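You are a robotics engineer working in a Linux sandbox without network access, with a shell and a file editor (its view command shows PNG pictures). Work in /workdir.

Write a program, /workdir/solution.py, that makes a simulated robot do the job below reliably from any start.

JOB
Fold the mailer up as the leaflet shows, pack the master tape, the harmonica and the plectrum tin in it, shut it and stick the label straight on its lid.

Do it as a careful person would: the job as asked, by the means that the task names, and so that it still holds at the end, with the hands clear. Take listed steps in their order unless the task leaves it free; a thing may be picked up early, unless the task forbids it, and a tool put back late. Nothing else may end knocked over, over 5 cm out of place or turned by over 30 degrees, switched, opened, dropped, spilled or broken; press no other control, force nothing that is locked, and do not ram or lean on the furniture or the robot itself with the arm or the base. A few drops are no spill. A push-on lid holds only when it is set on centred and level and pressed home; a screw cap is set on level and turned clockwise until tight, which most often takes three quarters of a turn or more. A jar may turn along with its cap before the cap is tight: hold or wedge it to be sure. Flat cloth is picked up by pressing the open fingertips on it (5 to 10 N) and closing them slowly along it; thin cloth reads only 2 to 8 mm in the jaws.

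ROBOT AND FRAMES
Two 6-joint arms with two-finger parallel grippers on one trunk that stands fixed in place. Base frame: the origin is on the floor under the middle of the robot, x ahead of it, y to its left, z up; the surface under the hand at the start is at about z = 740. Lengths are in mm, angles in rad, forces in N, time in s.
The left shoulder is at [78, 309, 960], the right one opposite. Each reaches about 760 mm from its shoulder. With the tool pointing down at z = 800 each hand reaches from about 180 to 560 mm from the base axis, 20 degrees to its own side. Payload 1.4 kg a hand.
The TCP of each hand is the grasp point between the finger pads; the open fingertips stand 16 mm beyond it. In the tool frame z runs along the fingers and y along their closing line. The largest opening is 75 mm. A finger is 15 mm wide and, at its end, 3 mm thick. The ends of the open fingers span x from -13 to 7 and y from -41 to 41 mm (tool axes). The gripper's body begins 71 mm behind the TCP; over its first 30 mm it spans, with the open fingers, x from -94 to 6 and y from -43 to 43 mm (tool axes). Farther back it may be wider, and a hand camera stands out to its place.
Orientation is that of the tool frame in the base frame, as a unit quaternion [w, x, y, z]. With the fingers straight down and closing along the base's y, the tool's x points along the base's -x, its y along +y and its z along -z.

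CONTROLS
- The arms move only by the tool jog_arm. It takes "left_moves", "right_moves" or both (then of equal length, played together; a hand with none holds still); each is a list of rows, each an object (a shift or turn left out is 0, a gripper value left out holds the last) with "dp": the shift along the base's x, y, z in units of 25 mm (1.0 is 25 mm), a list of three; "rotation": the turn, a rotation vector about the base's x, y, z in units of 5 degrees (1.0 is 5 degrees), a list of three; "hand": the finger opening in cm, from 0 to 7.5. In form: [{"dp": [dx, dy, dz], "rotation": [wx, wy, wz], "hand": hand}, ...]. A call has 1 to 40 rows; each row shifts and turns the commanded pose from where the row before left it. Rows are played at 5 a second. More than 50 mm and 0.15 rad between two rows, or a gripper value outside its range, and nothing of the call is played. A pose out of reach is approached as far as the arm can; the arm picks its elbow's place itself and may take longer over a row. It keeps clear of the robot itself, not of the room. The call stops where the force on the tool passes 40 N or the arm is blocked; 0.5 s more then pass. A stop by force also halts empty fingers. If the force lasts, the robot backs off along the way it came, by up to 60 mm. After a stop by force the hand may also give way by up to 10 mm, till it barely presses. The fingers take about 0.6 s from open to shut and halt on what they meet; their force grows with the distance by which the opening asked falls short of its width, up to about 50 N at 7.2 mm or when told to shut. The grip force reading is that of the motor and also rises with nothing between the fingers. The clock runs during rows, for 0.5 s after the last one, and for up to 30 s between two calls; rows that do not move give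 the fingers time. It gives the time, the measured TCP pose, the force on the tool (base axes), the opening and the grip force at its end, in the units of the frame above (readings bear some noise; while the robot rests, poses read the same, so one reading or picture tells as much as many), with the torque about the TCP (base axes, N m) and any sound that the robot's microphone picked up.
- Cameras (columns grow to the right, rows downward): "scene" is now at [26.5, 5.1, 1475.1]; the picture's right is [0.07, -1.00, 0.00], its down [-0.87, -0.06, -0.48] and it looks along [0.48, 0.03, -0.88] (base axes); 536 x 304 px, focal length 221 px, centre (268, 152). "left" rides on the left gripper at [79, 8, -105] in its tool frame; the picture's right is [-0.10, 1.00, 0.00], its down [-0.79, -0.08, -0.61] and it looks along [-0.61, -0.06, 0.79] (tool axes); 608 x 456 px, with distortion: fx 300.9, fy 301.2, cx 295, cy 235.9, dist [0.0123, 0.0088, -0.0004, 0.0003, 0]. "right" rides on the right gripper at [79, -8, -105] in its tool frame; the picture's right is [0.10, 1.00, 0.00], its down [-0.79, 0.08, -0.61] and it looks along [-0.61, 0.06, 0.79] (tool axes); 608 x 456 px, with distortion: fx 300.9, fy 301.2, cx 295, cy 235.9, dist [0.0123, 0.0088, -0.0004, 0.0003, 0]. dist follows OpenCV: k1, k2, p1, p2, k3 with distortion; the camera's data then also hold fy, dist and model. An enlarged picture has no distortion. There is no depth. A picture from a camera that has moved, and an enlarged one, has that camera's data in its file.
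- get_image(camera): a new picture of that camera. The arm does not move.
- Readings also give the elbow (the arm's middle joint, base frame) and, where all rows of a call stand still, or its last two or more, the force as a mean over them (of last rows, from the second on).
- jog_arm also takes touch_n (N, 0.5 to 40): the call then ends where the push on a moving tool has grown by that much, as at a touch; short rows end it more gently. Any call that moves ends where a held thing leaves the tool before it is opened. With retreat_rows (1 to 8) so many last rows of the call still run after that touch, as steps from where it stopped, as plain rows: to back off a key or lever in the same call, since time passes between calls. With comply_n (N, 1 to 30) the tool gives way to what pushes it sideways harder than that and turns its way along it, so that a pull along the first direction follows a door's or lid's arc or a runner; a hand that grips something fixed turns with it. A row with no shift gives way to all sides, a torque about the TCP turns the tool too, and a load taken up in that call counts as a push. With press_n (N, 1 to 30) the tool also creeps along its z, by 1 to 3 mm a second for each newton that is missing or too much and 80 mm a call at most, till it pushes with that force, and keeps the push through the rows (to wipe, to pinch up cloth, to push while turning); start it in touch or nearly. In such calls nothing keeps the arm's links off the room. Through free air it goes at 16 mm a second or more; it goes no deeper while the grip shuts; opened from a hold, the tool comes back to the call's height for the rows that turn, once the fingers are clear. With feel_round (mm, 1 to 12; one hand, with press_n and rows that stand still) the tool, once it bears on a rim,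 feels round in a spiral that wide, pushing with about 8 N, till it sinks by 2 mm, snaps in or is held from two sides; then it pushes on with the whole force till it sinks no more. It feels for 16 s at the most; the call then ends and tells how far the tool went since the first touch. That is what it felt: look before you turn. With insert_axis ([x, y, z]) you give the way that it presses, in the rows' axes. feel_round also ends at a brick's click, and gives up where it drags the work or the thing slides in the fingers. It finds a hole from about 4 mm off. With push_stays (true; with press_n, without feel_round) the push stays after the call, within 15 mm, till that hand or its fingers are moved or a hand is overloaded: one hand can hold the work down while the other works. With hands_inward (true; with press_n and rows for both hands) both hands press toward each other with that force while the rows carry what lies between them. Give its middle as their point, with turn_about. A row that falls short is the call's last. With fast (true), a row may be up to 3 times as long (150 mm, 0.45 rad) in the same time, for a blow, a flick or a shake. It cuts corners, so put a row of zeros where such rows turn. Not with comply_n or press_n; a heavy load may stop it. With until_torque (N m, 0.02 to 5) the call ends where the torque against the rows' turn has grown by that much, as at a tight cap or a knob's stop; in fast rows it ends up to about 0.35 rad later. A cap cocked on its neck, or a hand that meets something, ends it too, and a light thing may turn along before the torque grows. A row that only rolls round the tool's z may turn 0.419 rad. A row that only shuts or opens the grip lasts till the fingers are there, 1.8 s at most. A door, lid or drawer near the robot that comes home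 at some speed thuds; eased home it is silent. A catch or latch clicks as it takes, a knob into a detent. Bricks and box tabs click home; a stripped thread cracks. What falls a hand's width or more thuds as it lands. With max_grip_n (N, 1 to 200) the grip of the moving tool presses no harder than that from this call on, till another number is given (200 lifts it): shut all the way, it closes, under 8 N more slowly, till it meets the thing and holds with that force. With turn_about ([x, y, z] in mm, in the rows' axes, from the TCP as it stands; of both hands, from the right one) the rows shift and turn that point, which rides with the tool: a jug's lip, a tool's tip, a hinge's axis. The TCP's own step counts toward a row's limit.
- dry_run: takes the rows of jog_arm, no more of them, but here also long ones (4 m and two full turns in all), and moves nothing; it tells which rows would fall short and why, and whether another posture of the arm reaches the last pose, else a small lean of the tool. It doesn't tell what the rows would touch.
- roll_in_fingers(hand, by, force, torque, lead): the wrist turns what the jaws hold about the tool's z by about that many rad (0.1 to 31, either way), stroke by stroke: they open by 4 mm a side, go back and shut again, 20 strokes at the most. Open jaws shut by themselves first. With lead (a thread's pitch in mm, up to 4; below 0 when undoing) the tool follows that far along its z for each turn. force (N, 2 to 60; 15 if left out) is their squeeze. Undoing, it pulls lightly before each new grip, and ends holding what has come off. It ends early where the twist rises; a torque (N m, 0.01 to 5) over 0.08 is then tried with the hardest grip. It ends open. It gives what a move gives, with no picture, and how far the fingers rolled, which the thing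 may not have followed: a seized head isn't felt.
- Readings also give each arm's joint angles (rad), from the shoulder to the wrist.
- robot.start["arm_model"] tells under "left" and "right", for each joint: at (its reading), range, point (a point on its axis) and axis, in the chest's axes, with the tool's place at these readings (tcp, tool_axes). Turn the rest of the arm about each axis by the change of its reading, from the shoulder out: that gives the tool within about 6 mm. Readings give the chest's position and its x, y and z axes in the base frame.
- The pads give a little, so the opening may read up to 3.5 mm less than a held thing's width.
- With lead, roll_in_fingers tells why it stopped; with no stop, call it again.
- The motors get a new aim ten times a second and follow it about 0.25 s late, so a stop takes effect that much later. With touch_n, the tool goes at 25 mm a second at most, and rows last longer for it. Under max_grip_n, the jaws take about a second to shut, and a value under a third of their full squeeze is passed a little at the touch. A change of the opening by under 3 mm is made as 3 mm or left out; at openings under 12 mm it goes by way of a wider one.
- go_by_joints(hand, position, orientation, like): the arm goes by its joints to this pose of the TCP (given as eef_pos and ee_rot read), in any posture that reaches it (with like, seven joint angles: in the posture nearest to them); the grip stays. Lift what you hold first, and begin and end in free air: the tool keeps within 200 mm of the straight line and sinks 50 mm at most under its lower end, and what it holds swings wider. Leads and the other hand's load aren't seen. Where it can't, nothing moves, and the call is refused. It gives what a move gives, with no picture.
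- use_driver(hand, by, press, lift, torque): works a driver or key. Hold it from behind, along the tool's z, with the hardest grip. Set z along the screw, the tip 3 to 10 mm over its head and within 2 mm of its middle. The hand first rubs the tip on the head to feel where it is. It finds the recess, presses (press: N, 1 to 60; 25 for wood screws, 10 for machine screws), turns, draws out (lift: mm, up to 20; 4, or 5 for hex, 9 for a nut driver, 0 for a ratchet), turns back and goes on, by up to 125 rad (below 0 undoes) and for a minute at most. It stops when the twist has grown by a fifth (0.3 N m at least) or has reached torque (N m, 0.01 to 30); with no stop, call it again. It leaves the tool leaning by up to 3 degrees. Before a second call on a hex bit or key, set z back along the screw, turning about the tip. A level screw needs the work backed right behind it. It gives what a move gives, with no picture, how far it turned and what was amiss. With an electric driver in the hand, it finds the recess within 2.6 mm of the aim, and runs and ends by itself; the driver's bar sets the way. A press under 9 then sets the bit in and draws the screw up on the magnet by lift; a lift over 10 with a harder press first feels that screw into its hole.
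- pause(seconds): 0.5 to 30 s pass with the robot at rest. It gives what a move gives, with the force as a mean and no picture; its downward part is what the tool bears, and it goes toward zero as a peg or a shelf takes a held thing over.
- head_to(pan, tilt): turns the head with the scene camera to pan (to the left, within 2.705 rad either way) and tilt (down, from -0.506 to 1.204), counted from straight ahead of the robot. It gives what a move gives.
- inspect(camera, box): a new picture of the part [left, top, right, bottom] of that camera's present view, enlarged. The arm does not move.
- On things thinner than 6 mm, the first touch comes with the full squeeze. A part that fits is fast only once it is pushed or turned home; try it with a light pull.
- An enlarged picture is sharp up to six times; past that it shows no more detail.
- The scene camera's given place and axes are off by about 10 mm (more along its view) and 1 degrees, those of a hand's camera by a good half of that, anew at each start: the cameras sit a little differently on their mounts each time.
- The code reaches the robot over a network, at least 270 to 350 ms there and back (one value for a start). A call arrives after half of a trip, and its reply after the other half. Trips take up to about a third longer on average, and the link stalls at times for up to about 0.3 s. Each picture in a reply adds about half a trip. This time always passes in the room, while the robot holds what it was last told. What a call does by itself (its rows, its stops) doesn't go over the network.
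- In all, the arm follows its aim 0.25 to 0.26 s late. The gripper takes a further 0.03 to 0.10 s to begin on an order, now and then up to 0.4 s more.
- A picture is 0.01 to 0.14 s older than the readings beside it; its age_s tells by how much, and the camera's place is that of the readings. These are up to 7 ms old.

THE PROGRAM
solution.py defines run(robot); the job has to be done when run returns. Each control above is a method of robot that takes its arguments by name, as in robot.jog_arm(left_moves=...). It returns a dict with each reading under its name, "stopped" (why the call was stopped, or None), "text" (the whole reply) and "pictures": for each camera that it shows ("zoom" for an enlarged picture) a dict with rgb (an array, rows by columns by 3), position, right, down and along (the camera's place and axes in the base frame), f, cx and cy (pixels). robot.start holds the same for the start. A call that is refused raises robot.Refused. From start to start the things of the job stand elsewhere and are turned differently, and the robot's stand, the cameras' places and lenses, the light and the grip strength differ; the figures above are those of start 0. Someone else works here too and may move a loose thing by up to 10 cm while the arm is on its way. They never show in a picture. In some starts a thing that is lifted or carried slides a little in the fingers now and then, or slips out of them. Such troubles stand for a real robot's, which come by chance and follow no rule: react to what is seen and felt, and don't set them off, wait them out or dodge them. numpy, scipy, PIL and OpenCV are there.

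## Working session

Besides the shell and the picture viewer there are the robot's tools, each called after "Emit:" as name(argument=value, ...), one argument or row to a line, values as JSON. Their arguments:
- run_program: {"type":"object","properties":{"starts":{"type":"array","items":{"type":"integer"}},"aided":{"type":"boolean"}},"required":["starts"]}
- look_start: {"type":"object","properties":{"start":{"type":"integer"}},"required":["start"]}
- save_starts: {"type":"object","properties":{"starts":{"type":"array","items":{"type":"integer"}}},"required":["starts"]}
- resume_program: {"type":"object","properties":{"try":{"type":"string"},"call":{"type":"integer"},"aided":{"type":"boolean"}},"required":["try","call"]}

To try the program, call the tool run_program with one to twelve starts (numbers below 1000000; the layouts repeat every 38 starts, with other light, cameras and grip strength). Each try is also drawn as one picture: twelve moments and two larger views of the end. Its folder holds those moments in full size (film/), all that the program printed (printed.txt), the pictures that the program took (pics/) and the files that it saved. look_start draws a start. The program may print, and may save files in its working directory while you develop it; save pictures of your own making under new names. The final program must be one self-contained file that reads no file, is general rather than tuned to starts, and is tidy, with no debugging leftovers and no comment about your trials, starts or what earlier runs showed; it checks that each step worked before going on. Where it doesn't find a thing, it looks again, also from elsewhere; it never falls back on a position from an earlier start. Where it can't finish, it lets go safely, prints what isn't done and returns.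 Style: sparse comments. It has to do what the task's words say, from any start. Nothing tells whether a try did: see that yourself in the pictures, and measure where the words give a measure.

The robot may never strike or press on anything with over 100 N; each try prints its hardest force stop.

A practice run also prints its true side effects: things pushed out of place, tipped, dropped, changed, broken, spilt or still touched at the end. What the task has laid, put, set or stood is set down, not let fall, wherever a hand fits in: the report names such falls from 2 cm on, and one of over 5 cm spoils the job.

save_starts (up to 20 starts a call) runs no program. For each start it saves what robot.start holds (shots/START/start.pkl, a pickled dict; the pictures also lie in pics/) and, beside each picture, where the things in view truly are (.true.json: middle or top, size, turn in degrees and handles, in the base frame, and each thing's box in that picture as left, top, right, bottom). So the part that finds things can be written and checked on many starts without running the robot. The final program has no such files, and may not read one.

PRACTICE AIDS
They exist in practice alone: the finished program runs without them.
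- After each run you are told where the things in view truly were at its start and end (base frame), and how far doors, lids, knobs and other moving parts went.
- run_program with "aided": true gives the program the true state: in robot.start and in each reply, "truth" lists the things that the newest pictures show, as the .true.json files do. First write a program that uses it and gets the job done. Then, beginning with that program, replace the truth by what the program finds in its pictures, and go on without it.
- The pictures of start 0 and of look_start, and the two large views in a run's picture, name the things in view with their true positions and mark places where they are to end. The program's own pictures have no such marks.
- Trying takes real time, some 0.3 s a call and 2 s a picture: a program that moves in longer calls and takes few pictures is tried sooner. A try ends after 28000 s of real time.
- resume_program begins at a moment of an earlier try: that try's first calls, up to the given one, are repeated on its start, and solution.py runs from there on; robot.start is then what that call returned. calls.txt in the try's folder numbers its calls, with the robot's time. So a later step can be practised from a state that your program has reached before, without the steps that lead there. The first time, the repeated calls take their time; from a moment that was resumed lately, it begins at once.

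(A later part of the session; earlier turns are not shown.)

View /workdir/view/a.png

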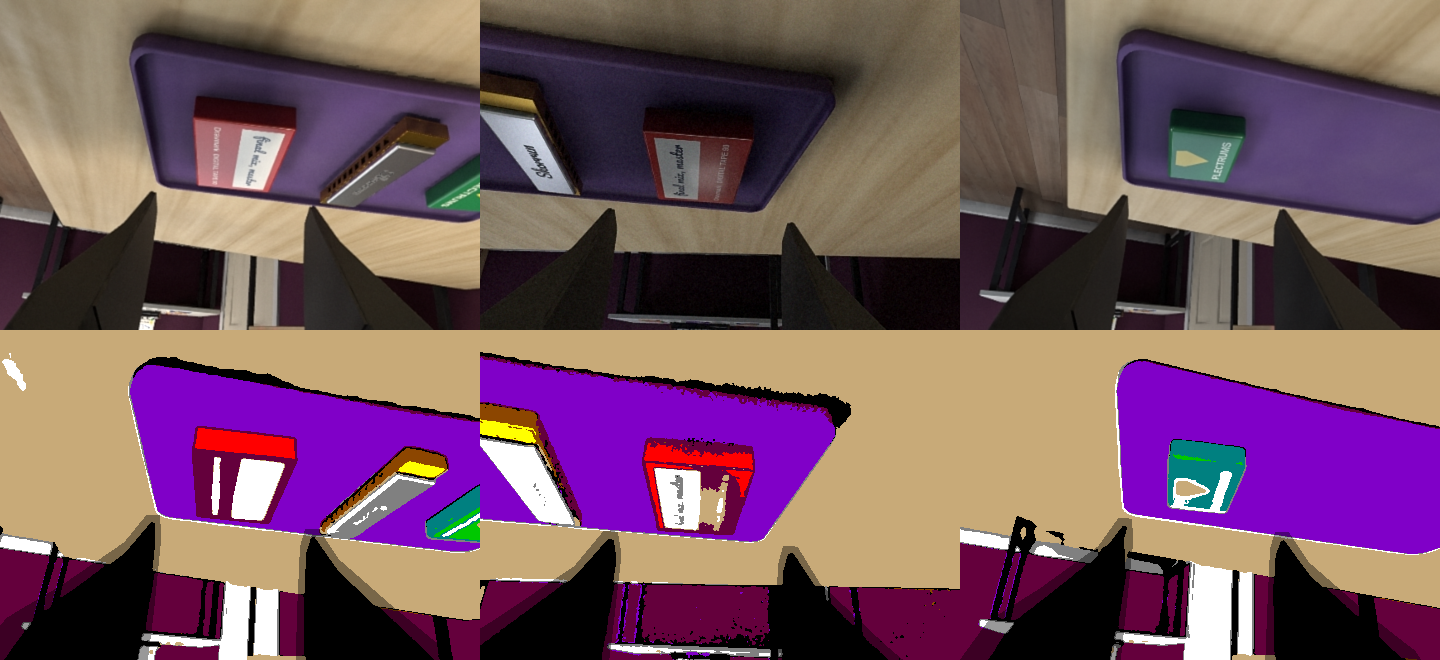

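```bash
cd /workdir && echo "### 9"; cat runs/076_start9/log.txt | sed -n '/^== left/,$p' | grep -v "^   truth\|^travel" | cut -c1-210 | head -24; echo "### 25";  cat runs/076_start25/log.txt | sed -n '/^== left/,$p' | grep -v "^   truth\|^travel" | cut -c1-200 | head -22; echo "### 14"; cat runs/076_start14/log.txt | sed -n '/^== right/,$p' | grep -v "^   truth\|^travel" | cut -c1-200 | head -36
```

```text
### 9
== left
place 595 [418. -73.] -92.0 room 25
locate [417.4 -71.6] -92.51 {} moved [-1.4 -0.7 -0.5] sd [1.8 1.8 0.3] 210 312
ear back=87.2 front=88.0 fearL=169.7 bearR=89.6 fearR=89.6 innerR=101.1 outerR=90.0 topR=79.3
ear back=87.4 front=88.1 bearL=164.3 fearL=97.9 bearR=89.6 fearR=89.6 innerR=100.9 outerR=90.0 topR=79.5
under -3.69 0.89 1.61 back=87.5 front=88.1 innerL=5.2 topL=5.5 bearR=89.5 fearR=89.5 innerR=100.7 outerR=90.0 topR=79.7
sweep (90, 121, 14, 54, 25, 1) back=87.6 front=88.1 innerL=6.1 wingL=0.2 outerL=86.2 topL=6.8 bearR=89.6 fearR=89.6 innerR=100.6 outerR=90.0 topR=79.8
squeezed 20.4 bearL=90.0 fearL=90.0 innerL=67.0 outerL=89.3 topL=95.8 bearR=89.6 fearR=89.6 innerR=100.4 outerR=90.0 topR=79.9
STOPPED 240 stopped in row 1 (right hand): the force on the tool passed its limit at 40 N (the readings are from after the stop); the commanded pose is now the measured one
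FAILED stopped in row 1 (right hand): the force on the tool passed its limit at 40 N (the readings are from after the stop); the commanded pose is now the measured one ['left_wall:114', 'left_work:104', 'latch_
STOPPED 244 stopped in row 11 (left hand): the held thing left the tool; the commanded pose is now the measured one
locate [425.  -73.1] -93.8 {} moved [ 1.2  7.7 -1.3] sd [1.3 1.5 0.3] 673 1211
locate [423.9 -74.9] -92.71 {} moved [ 1.9 -1.   1.1] sd [1.2 1.5 0.3] 567 939
place 595 [418. -73.] -92.0 room 25
locate [423.  -75.2] -91.07 {} moved [2.1 5.1 0.9] sd [1.7 1.9 0.4] 211 346
no edge -15.74 0.58
no edge -18.55 1.24
no edge -11.87 0.6
under -25.72 1.55 -17.04 back=87.8 front=87.9 innerL=76.9 outerL=49.4 topL=-5.1 bearR=89.6 fearR=89.6 innerR=101.6 outerR=90.0 topR=78.7
no edge -10.27 0.09
no edge -15.88 0.81
FAILED a flap could not be lifted ['left_wall:114', 'left_work:103', 'roll_side_wall:174', 'get_under:49'] back=87.8 front=87.9 outerL=49.4 topL=-5.1 lid=-0.5 bearR=89.6 fearR=89.6 innerR=101.5 outerR=90.0 topR
locate [418.6 -81.2] -88.32 {} moved [ 6.  -4.3  2.7] sd [1.3 1.4 0.3] 642 1266
locate [418.  -80.3] -86.73 {} moved [-0.9 -0.5  1.6] sd [1.2 1.3 0.3] 556 1009
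### 25
== left
place 595 [403. -53.] -92.0 room 0.48
locate [404.7 -53. ] -92.12 {} moved [-0.   1.7 -0.1] sd [1.8 1.9 0.3] 182 309
ear back=87.6 front=87.8 fearL=167.0 bearR=89.6 fearR=89.6 innerR=100.1 outerR=90.0 topR=80.3
STOPPED 238 stopped in row 5 (left hand): the force on the tool passed its limit at 40 N (the readings are from after the stop); the commanded pose is now the measured one
FAILED stopped in row 5 (left hand): the force on the tool passed its limit at 40 N (the readings are from after the stop); the commanded pose is now the measured one ['left_wall:114', 'left_work:102'
locate [402.5 -58.9] -90.76 {} moved [ 6.  -2.   1.4] sd [1.2 1.3 0.2] 908 1239
locate [401.1 -57.2] -90.87 {} moved [-1.7 -1.4 -0.1] sd [1.1 1.3 0.2] 671 945
place 595 [403. -53.] -92.0 room 0.48
locate [405.6 -56.3] -91.94 {} moved [3.2 2.7 0.1] sd [1.7 1.8 0.3] 193 302
STOPPED 261 stopped in row 5 (left hand): the force on the tool passed its limit at 40 N (the readings are from after the stop); the commanded pose is now the measured one
FAILED stopped in row 5 (left hand): the force on the tool passed its limit at 40 N (the readings are from after the stop); the commanded pose is now the measured one ['left_wall:114', 'left_work:102'
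locate [405.6 -56.7] -91.9 {} moved [0.5 0.  0. ] sd [1.2 1.3 0.2] 897 1237
locate [404.8 -55.4] -91.93 {} moved [-1.3 -0.8 -0. ] sd [1.1 1.3 0.2] 643 936
place 595 [403. -53.] -92.0 room 0.48
locate [408.3 -57.1] -91.96 {} moved [3.9 5.4 0. ] sd [1.8 1.8 0.2] 189 303
ear back=88.1 front=88.2 bearL=163.6 fearL=96.1 bearR=89.6 fearR=89.6 innerR=100.9 outerR=90.1 topR=79.5
under -0.14 33.14 -9.9 back=88.2 front=88.2 bearR=89.6 fearR=89.6 innerR=100.8 wingR=0.2 outerR=90.0 topR=79.6
no edge 11.81 28.26
under -2.52 34.92 -9.43 back=88.2 front=88.3 bearR=89.6 fearR=89.6 innerR=100.6 wingR=0.2 outerR=90.0 topR=79.7
no edge 11.05 30.09
no edge 12.07 26.75
### 14
== right
place 595 [385. 157.] -81.0 room 21.66
locate [406.4  52.9] 177.04 {} moved [ 0.2 -0.9  0.1] sd [1.6 1.2 0.2] 486 532
pinch 2.4 back=65.8 front=86.9 fearL=-0.5 lid=-0.2 bearR=-0.8 fearR=-0.5
locate [384.1 155.3] -81.63 {'back': 69, 'lid': -1, 'front': 83} moved [ 1.5 -1.2 -0.6] sd [1.1 1.3 0.2 0.8 1.2 1. ] 1156 1190
locate [384.6 154.7] -81.59 {} moved [0.7 0.4 0. ] sd [1.1 1.2 0.2] 925 990
ear back=68.3 front=71.4 bearL=-0.8 fearL=-0.5 bearR=-0.8 fearR=164.7
ear back=52.9 front=71.4 bearL=-0.8 fearL=-0.5 bearR=147.2 fearR=95.0
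straight back=82.2 front=71.4 bearL=-0.8 fearL=-0.5 bearR=84.6
straight back=77.8 front=71.4 bearL=-0.8 fearL=-0.5 lid=-1.9 bearR=84.6
sweep (94, 55, 58, 26, 15, 2.5) back=77.7 front=92.4 bearL=-0.8 fearL=-0.5 wingL=-1.5 bearR=84.5 fearR=94.9
sweep (65, 90, 58, 30, 15, 0) back=77.7 front=84.4 bearL=-0.8 fearL=-0.5 wingL=-1.5 bearR=84.5 fearR=94.9
under -2.97 0.68 1.45 back=77.6 front=84.4 bearL=-0.8 fearL=-0.5 innerR=4.2 outerR=3.2 topR=4.5
sweep (90, 121, -14, 54, 25, 1) back=77.4 front=84.4 bearL=-0.8 fearL=-0.4 fearR=94.9 innerR=6.4 outerR=84.9 topR=7.1
squeezed 8.4 back=78.9 front=84.2 bearL=-0.8 fearL=-0.4 bearR=90.0 fearR=89.9 innerR=121.7 outerR=90.4 topR=57.8
latch 0 10.3 0 back=80.5 front=84.2 bearL=-0.7 fearL=-0.4 outerL=0.2 bearR=90.0 fearR=90.0 innerR=120.4 outerR=90.4 topR=58.0
latch -4 11.0 0 back=80.8 front=84.2 bearL=-0.7 fearL=-0.4 outerL=0.2 bearR=90.0 fearR=90.0 innerR=119.1 outerR=90.3 topR=60.5
latch -8 15.0 0 back=81.2 front=84.2 bearL=-0.7 fearL=-0.4 outerL=0.2 bearR=90.0 fearR=90.0 innerR=116.6 outerR=90.3 topR=63.2
latch -8 15.4 0 back=81.4 front=84.2 bearL=-0.7 fearL=-0.4 outerL=0.2 bearR=90.0 fearR=90.0 innerR=115.8 outerR=90.3 topR=64.0
latch 0 8.8 0 back=81.5 front=84.2 bearL=-0.7 fearL=-0.4 outerL=0.2 bearR=89.7 fearR=89.7 innerR=115.0 outerR=90.1 topR=64.9
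latch -4 9.2 0 back=81.6 front=84.2 bearL=-0.7 fearL=-0.4 outerL=0.2 bearR=90.0 fearR=90.0 innerR=114.2 outerR=90.3 topR=65.7
latch -8 12.8 0 back=81.8 front=84.2 bearL=-0.7 fearL=-0.4 outerL=0.2 bearR=90.0 fearR=90.0 innerR=113.4 outerR=90.3 topR=66.5
latch -8 12.8 0 back=81.8 front=84.2 bearL=-0.7 fearL=-0.4 outerL=0.2 bearR=90.0 fearR=90.0 innerR=113.3 outerR=90.3 topR=66.5
latch 0 9.0 0 back=81.9 front=84.2 bearL=-0.7 fearL=-0.4 outerL=0.2 bearR=89.6 fearR=89.6 innerR=113.1 outerR=90.0 topR=66.9
latch -4 10.1 0 back=81.9 front=84.2 bearL=-0.7 fearL=-0.4 outerL=0.2 bearR=90.0 fearR=90.0 innerR=111.8 outerR=90.3 topR=68.1
latch -8 14.1 0 back=82.0 front=84.2 bearL=-0.7 fearL=-0.4 outerL=0.2 bearR=90.0 fearR=90.0 innerR=110.8 outerR=90.3 topR=69.2
latch -8 14.3 0 back=82.1 front=84.2 bearL=-0.7 fearL=-0.4 outerL=0.2 bearR=90.0 fearR=90.0 innerR=110.7 outerR=90.3 topR=69.3
latch 0 9.2 0 back=81.0 front=84.1 bearL=-0.7 fearL=-0.4 outerL=0.2 bearR=90.0 fearR=90.0 innerR=118.6 outerR=90.3 topR=61.1
latch -4 9.9 0 back=81.3 front=84.1 bearL=-0.7 fearL=-0.4 outerL=0.2 bearR=90.0 fearR=90.0 innerR=116.6 outerR=90.3 topR=63.1
latch -8 13.4 0 back=81.5 front=84.1 bearL=-0.7 fearL=-0.4 outerL=0.2 bearR=90.0 fearR=90.0 innerR=114.3 outerR=90.3 topR=65.5
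latch -8 13.4 0 back=81.7 front=84.1 bearL=-0.7 fearL=-0.4 outerL=0.2 bearR=90.0 fearR=90.0 innerR=114.3 outerR=90.3 topR=65.6
latch 0 9.2 0 back=81.8 front=84.1 bearL=-0.7 fearL=-0.4 outerL=0.2 bearR=89.6 fearR=89.6 innerR=113.4 outerR=90.0 topR=66.5
latch -4 9.9 0 back=81.9 front=84.1 bearL=-0.7 fearL=-0.4 outerL=0.2 bearR=90.0 fearR=89.9 innerR=112.5 outerR=90.3 topR=67.4
latch -8 12.3 0 back=81.9 front=84.1 bearL=-0.7 fearL=-0.4 outerL=0.2 bearR=90.0 fearR=90.0 innerR=112.2 outerR=90.3 topR=67.8
latch -8 12.5 0 back=82.0 front=84.1 bearL=-0.7 fearL=-0.4 outerL=0.2 bearR=90.0 fearR=90.0 innerR=112.0 outerR=90.3 topR=67.9
latch 0 9.0 0 back=82.0 front=84.1 bearL=-0.7 fearL=-0.4 bearR=89.6 fearR=89.5 innerR=111.7 outerR=90.0 topR=68.3
```

```bash
cd /workdir; ls; wc -l *.py
```

```text
__pycache__
an1.pkl
an1.py
an10.py
an11.py
an12.py
an2.py
an3.py
an4.py
an5.py
an6.py
an7.py
an8.py
an9.py
arm.py
bak1
bak2
c1.py
c2.py
c3.py
c4.py
c5.py
cal.py
check.py
d1.py
d2.py
d3.py
d4.py
d5.py
dev.py
dev2.py
devrun.py
draw.py
ed.py
ends.sh
f1.py
f2.py
f3.py
fake.py
foot.py
geo.py
job.py
kin.py
label.py
layouts.py
lg.sh
lid.py
model.py
mont.py
o1.txt
o2.txt
opt.py
p1.py
p2.py
p3.py
p4.py
p5.py
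pack.py
pics
plan.py
r1.py
recs.py
rect.py
rig.py
room.py
rr.py
runs
see.py
shots
solution.py
start0
start21.py
sv.py
t1.py
t2.py
t3.py
t4.py
t5.py
t6.py
t7.py
task.py
tv.py
view
x1.py
x2.py
x3.py
    20 an1.py
    33 an10.py
    17 an11.py
    19 an12.py
    25 an2.py
    14 an3.py
    12 an4.py
    11 an5.py
    10 an6.py
    11 an7.py
    12 an8.py
    24 an9.py
   158 arm.py
    18 c1.py
    23 c2.py
    24 c3.py
     9 c4.py
     8 c5.py
   183 cal.py
    63 check.py
    22 d1.py
    12 d2.py
    23 d3.py
     9 d4.py
     8 d5.py
    68 dev.py
    63 dev2.py
    19 devrun.py
     7 draw.py
     4 ed.py
    41 f1.py
    19 f2.py
    17 f3.py
    50 fake.py
    54 foot.py
    27 geo.py
   249 job.py
    95 kin.py
    88 label.py
    26 layouts.py
   146 lid.py
   216 model.py
    19 mont.py
    16 opt.py
    25 p1.py
     7 p2.py
    16 p3.py
    13 p4.py
    18 p5.py
   128 pack.py
   190 plan.py
    10 r1.py
     6 recs.py
    23 rect.py
   236 rig.py
    98 room.py
     6 rr.py
    65 see.py
     3 solution.py
     6 start21.py
    10 sv.py
    18 t1.py
    25 t2.py
    11 t3.py
    11 t4.py
     8 t5.py
    15 t6.py
    15 t7.py
   247 task.py
     7 tv.py
    37 x1.py
    31 x2.py
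    12 x3.py
  3289 total
```

```bash
cd /workdir; cat kin.py model.py
```

```text
import numpy as np
from scipy.spatial.transform import Rotation as Rot

SIDE = {'left': 1, 'right': -1}
Q_LOW = np.array([-2.583, -1.536, 0.035, -1.536, 0.035, -2.059])
Q_HIGH = np.array([3.019, 2.059, 3.054, 1.536, 3.107, 2.059])


def unit(v):
    v = np.asarray(v, float)
    return v / np.linalg.norm(v)


def rot(axis, deg):
    return Rot.from_rotvec(unit(axis) * np.radians(deg)).as_matrix()


def rx(a):
    c, s = np.cos(a), np.sin(a)
    return np.array([[1, 0, 0], [0, c, -s], [0, s, c]])


def ry(a):
    c, s = np.cos(a), np.sin(a)
    return np.array([[c, 0, s], [0, 1, 0], [-s, 0, c]])


def rz(a):
    c, s = np.cos(a), np.sin(a)
    return np.array([[c, -s, 0], [s, c, 0], [0, 0, 1]])


def pose(p, R=None):
    T = np.eye(4)
    T[:3, 3] = p
    if R is not None:
        T[:3, :3] = R
    return T


def apply(T, p):
    return np.asarray(p, float) @ T[:3, :3].T + T[:3, 3]


def inv(T):
    return pose(-T[:3, :3].T @ T[:3, 3], T[:3, :3].T)


def rotvec(R):
    return Rot.from_matrix(R).as_rotvec()


def turn(v):
    return Rot.from_rotvec(v).as_matrix()


def tool_axes(z, x):
    z = unit(z)
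    x = unit(np.asarray(x, float) - z * np.dot(x, z))
    return np.column_stack([x, np.cross(z, x), z])


def chain(hand, q):
    """Joint points, joint axes and the tool pose for six joint angles."""
    s = SIDE[hand]
    steps = [((60, 300 * s, 960), rz, -s * q[0], (0, 0, -s)),
             ((20, 0, 0), ry, q[1], (0, 1, 0)),
             ((0, 0, 264), ry, q[2] - np.pi / 2, (0, 1, 0)),
             ((245, 0, 60), ry, q[3] - np.pi / 2, (0, 1, 0)),
             ((0, 0, -74), rx, s * (q[4] - np.pi / 2), (s, 0, 0)),
             ((0, 0, -35.3), rz, s * q[5], (0, 0, s))]
    p, R, points, axes = np.zeros(3), np.eye(3), [], []
    for shift, f, angle, axis in steps:
        p = p + R @ shift
        R = R @ f(angle)
        points.append(p)
        axes.append(R @ axis)
    return np.array(points), np.array(axes), pose(p + R @ (-44, 0, -131), R @ np.diag([-1., 1, -1]))


def ik(hand, T):
    """Joint angles for a tool pose and the margin (rad) to the nearest limit."""
    s = SIDE[hand]
    w = apply(T, (-44, 0, -166.3)) - (60, 300 * s, 960)
    heading = np.arctan2(w[1], w[0])
    M = rz(-heading) @ T[:3, :3] @ np.diag([-1., 1, -1])
    pitch, yaw, roll = np.arctan2(M[0, 2], M[2, 2]), -np.arcsin(np.clip(M[1, 2], -1, 1)), np.arctan2(M[1, 0], M[1, 1])
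    a, b = np.hypot(w[0], w[1]) - 20 + 74 * np.sin(pitch), w[2] + 74 * np.cos(pitch)
    fore, d = np.hypot(245, 60), np.hypot(a, b)
    c = (d * d - 264 ** 2 - fore ** 2) / (2 * 264 * fore)
    bend = np.arccos(np.clip(c, -1, 1))
    q1 = np.arctan2(a, b) - np.arctan2(fore * np.sin(bend), 264 + fore * np.cos(bend))
    q2 = bend + np.arctan2(60, 245)
    q = np.array([-s * heading, q1, q2, pitch + np.pi - q1 - q2, np.pi / 2 + s * yaw, s * roll])
    return q, min((q - Q_LOW).min(), (Q_HIGH - q).min(), bend if c < 1 else 1 - c)
import cv2
from functools import cached_property, lru_cache
from scipy.ndimage import map_coordinates
from kin import *


def mirrored(points, sx=1, sy=1):
    return [(x * sx, y * sy) for x, y in points]


def both_sides(half):
    return half + mirrored(half[::-1], -1)


def both_ends(half):
    return half + mirrored(half[::-1], 1, -1)


def make_panels():
    """name: (parent, point on the crease, axis of the crease, outline); x to the right, y toward the lid."""
    panels = {
        'floor': (None, None, None, both_sides([(83.3, -56.5), (83.3, 56.5)])),
        'front': ('floor', (0, -56.5), (-1, 0), both_sides([(80, -56.5), (80, -127.4), (11, -127.4), (9.5, -122), (5.5, -118)])),
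        'back': ('floor', (0, 56.5), (1, 0), both_sides([(80, 56.5), (80, 127.2)])),
        'lid': ('back', (0, 127.2), (1, 0), both_sides([(72.3, 127.2), (72.3, 237.2)])),
        'tuck': ('lid', (0, 237.2), (1, 0), both_sides([(67, 237.2), (67, 278), (64.5, 288), (59, 295), (52, 299.5), (43, 301.3)]))}
    ear = [(80, 59.2), (127.5, 59.2), (131.7, 63.5), (131.7, 109.5), (106.5, 123.5), (80, 125.4)]
    wing = [(72.3, 129.5), (83, 130.5), (93, 134.5), (105, 143), (118, 157), (133.2, 175.5), (133.2, 208), (72.3, 229.5)]
    for s, n in ((-1, 'L'), (1, 'R')):
        for name, parent, x, outline in (
                ('outer', 'floor', 83.3, both_ends([(83.3, 56.5), (91, 57.9), (154.3, 57.9)])),
                ('top', 'outer' + n, 154.3, both_ends([(154.3, 53.7), (161.1, 53.6)])),
                ('inner', 'top' + n, 161.1, both_ends([(161.1, 53.6), (228.7, 50.8)])),
                ('fear', 'front', 80, mirrored(ear, 1, -1)), ('bear', 'back', 80, ear), ('wing', 'lid', 72.3, wing)):
            panels[name + n] = (parent, (s * x, 0), (0, -s), mirrored(outline, s))
    return panels


PANELS = make_panels()
CARD = 1.0


def panel_poses(angles):
    out = {'floor': pose((0, 0, CARD))}
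    for name, (parent, point, axis, _) in PANELS.items():
        if parent:
            a = np.radians(angles.get(name, 0))
            R = rx(a * axis[0]) if axis[0] else ry(a * axis[1])
            p = np.array([*point, 0.])
            out[name] = out[parent] @ pose(p - R @ p, R)
    return out


def make_samples(step=4):
    out = {}
    for name, (_, _, _, outline) in PANELS.items():
        a = np.array(outline, float)
        b = np.roll(a, -1, 0)
        way = np.sign(np.sum(a[:, 0] * b[:, 1] - a[:, 1] * b[:, 0]))
        rows = []
        for p, q in zip(a, b):
            n = int(np.linalg.norm(q - p) / step)
            d = unit(q - p)
            rows += [(*(p + (q - p) * (i + .5) / n), 0, *d * way, 0) for i in range(n)]
        out[name] = np.array(rows)
    return out


def make_cloud(outline, step=10):
    outline = np.array(outline, 'f4')
    lo, hi = outline.min(0), outline.max(0)
    xs, ys = (np.linspace(a, b, int((b - a) / step) + 2) for a, b in zip(lo, hi))
    return np.array([(x, y, 0) for x in xs for y in ys if cv2.pointPolygonTest(outline, (float(x), float(y)), True) > -3])


SAMPLES = make_samples()
CLOUDS = {name: make_cloud(panel[3]) for name, panel in PANELS.items()}


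TINTS = {'wood': (0, 0), 'grey': (-.34, -.06), 'teal': (-.95, .26), 'green': (-.9, .72), 'purple': (-.55, -.42), 'maroon': (-.05, -.5),
         'red': (1, -.62), 'yellow': (.75, .3), 'brown': (.62, -.05)}


class View:
    hidden = wood = None

    def __init__(self, pic):
        self.rgb = pic['rgb']
        self.T = pose(pic['position'], np.column_stack([pic['right'], pic['down'], pic['along']]))
        self.T[:3, :3] = Rot.from_matrix(self.T[:3, :3]).as_matrix()
        self.f = np.array([pic['f'], pic.get('fy', pic['f'])])
        self.c = np.array([pic['cx'], pic['cy']]) - .5
        self.k = pic.get('dist', [0, 0, 0, 0, 0])
        self.size = self.rgb.shape[1::-1]
        smooth = cv2.GaussianBlur(self.rgb.astype('f4'), (0, 0), .8)
        r, g, b = np.moveaxis(smooth, -1, 0)
        self.smooth = smooth
        self.chroma = (g + b) / 2 - r
        self.teal = (self.chroma > .09 * (r + g + b) + 2) & (g - r > .09 * (r + g + b) + 2) & (b - r > .4 * (g - r))

    @cached_property
    def tint(self):
        r, g, b = np.moveaxis(np.log(self.smooth + 6), -1, 0)
        return np.stack([r - b, g - (r + b) / 2, (r + g + b) / 3], -1)

    def wood_tint(self, points):
        uv = self.project(points).reshape(-1, 2)
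        x, y = uv[self.inside(uv)].round().astype(int).T
        r, g, b = self.smooth[y, x].T
        return np.median(self.tint[y, x][(r > g) & (g > b) & (r < 1.5 * g) & (r > 1.1 * b) & (r > 50) & (self.hidden[y, x] == 0)], 0)

    @cached_property
    def colours(self):
        tint = self.tint - self.wood
        nearest = np.argmin([np.sum((tint[..., :2] - t) ** 2 * (1, 2.5), -1) for t in TINTS.values()], 0)
        return np.select([(tint[..., 2] < -1.05) & (nearest < 2), (tint[..., 2] > -.42) & (nearest == 1)], [len(TINTS), len(TINTS) + 1], nearest)

    def weighed(self, other=0., **weights):
        """A picture of weights, by the colour of each pixel; zero where an arm is in the way."""
        return np.array([weights.get(name, other) for name in (*TINTS, 'dark', 'white')], 'f4')[self.colours] * (self.hidden == 0)

    def project(self, points, T=None):
        c = apply(inv(self.T if T is None else T), points)
        xy = c[..., :2] / np.maximum(c[..., 2:], 10)
        r2 = np.minimum(np.sum(xy ** 2, -1, keepdims=True), 4)
        k1, k2, p1, p2 = self.k[:4]
        skew = 2 * xy * (xy @ (p2, p1))[..., None] + r2 * (p2, p1)
        return (xy * (1 + k1 * r2 + k2 * r2 ** 2) + skew) * self.f + self.c

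    def rays(self, pixels):
        xy = (np.asarray(pixels, float) - self.c) / self.f
        r2 = np.sum(xy ** 2, -1, keepdims=True)
        xy = xy / (1 + self.k[0] * r2 + self.k[1] * r2 ** 2)
        return np.concatenate([xy, np.ones_like(r2)], -1) @ self.T[:3, :3].T

    def on_level(self, pixels, z):
        d = self.rays(pixels)
        return self.T[:3, 3] + d * ((z - self.T[2, 3]) / d[..., 2:])

    def sample(self, image, pixels, order=1):
        return map_coordinates(image, [pixels[..., 1], pixels[..., 0]], order=order, mode='nearest')

    def inside(self, pixels, margin=2):
        return np.all((pixels > margin) & (pixels < np.array(self.size) - 1 - margin), -1)


def silhouette(view, box, angles, T=None):
    mask = np.zeros(view.size[::-1], np.uint8)
    for name, P in panel_poses(angles).items():
        outline = np.array([(x, y, 0) for x, y in PANELS[name][3]])
        uv = view.project(apply(box @ P, outline), T)
        cv2.fillPoly(mask, [np.round(uv * 8).astype(np.int32)], 1, shift=3)
    return mask


def find_edges(view, box, angles, reach, T=None, names=None):
    """Points of the model's outline, and where the teal ends beside each of them in the picture."""
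    mask = silhouette(view, box, angles, T)
    found = {}
    steps = np.arange(-reach - 3, reach + 3.1, .5)
    for name, P in panel_poses(angles).items():
        if names and name not in names:
            continue
        s = SAMPLES[name]
        uv = view.project(apply(box @ P, s[:, :3]), T)
        d = view.project(apply(box @ P, s[:, :3] + s[:, 3:]), T) - uv
        n = d[:, ::-1] * (1, -1) / (np.linalg.norm(d, axis=1, keepdims=True) + 1e-9)
        a, b = (view.sample(mask, uv + k * n, 0).astype(int) for k in (2.5, -2.5))
        n = n * (b - a)[:, None]
        ok = (a != b) & view.inside(uv) & (view.sample(mask, uv + 6 * n, 0) == 0) & (view.sample(view.hidden, uv, 0) == 0)
        if not ok.any():
            continue
        line = uv[ok, None] + steps[:, None] * n[ok, None]
        chroma, teal = view.sample(view.chroma, line), view.sample(view.teal.astype('f4'), line) > .5
        fall = (chroma[:, 4:-8] - chroma[:, 8:-4])
        good = teal[:, :-12] & ~teal[:, 12:] & view.inside(line[:, 12:]) & view.inside(line[:, :-12])
        good &= view.sample(view.hidden, line[:, 12:], 0) == 0
        i = np.argmax(fall * good / (1 + (steps[6:-6] / reach) ** 2), 1).clip(1, fall.shape[1] - 2)
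        j = np.arange(len(i))
        lo, mid, hi = fall[j, i - 1], fall[j, i], fall[j, i + 1]
        shift = steps[6:-6][i] + .25 * np.clip((lo - hi) / np.minimum(lo - 2 * mid + hi, -1e-3), -2, 2)
        keep = good[j, i] & (mid > 3)
        found[name] = (s[ok][keep, :3], n[ok][keep], (uv[ok] + shift[:, None] * n[ok])[keep], ok.sum())
    return found


def edge_errors(view, box, angles, edges, T=None):
    poses = panel_poses(angles)
    out = [np.sum((view.project(apply(box @ poses[name], p), T) - uv) * n, 1) for name, (p, n, uv, _) in edges.items()]
    return np.concatenate(out + [np.zeros(0)])


def fit(views, state, sigma, reaches=(16, 10, 6, 4, 3, 3), names=None):
    """Robust fit of parameters x; state(x) gives the box pose, its angles and the camera poses."""
    sigma = np.asarray(sigma, float)
    x = np.zeros(len(sigma))
    for reach in reaches:
        box, angles, cams = state(x * sigma)
        edges = [find_edges(v, box, angles, reach, T, names) for v, T in zip(views, cams)]

        def errors(y):
            box, angles, cams = state(y * sigma)
            return np.concatenate([edge_errors(v, box, angles, e, T) for v, e, T in zip(views, edges, cams)])
        for _ in range(3):
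            e = errors(x)
            J = np.column_stack([(errors(x + .01 * d) - e) * 100 for d in np.eye(len(x))])
            w = .1 / (1 + (e / (reach / 3)) ** 2) ** 2 * (3 / reach) ** 2
            H = J.T @ (J * w[:, None]) + np.eye(len(x))
            x = x - np.linalg.solve(H, J.T @ (w * e) + x)
    e = errors(x)
    total = sum(v[3] for d in edges for v in d.values())
    return x * sigma, np.linalg.inv(H) * np.outer(sigma, sigma), int(np.sum(np.abs(e) < 1.5)), total


def nudge(x):
    return pose(x[:3], turn(np.radians(x[3:6])))
```

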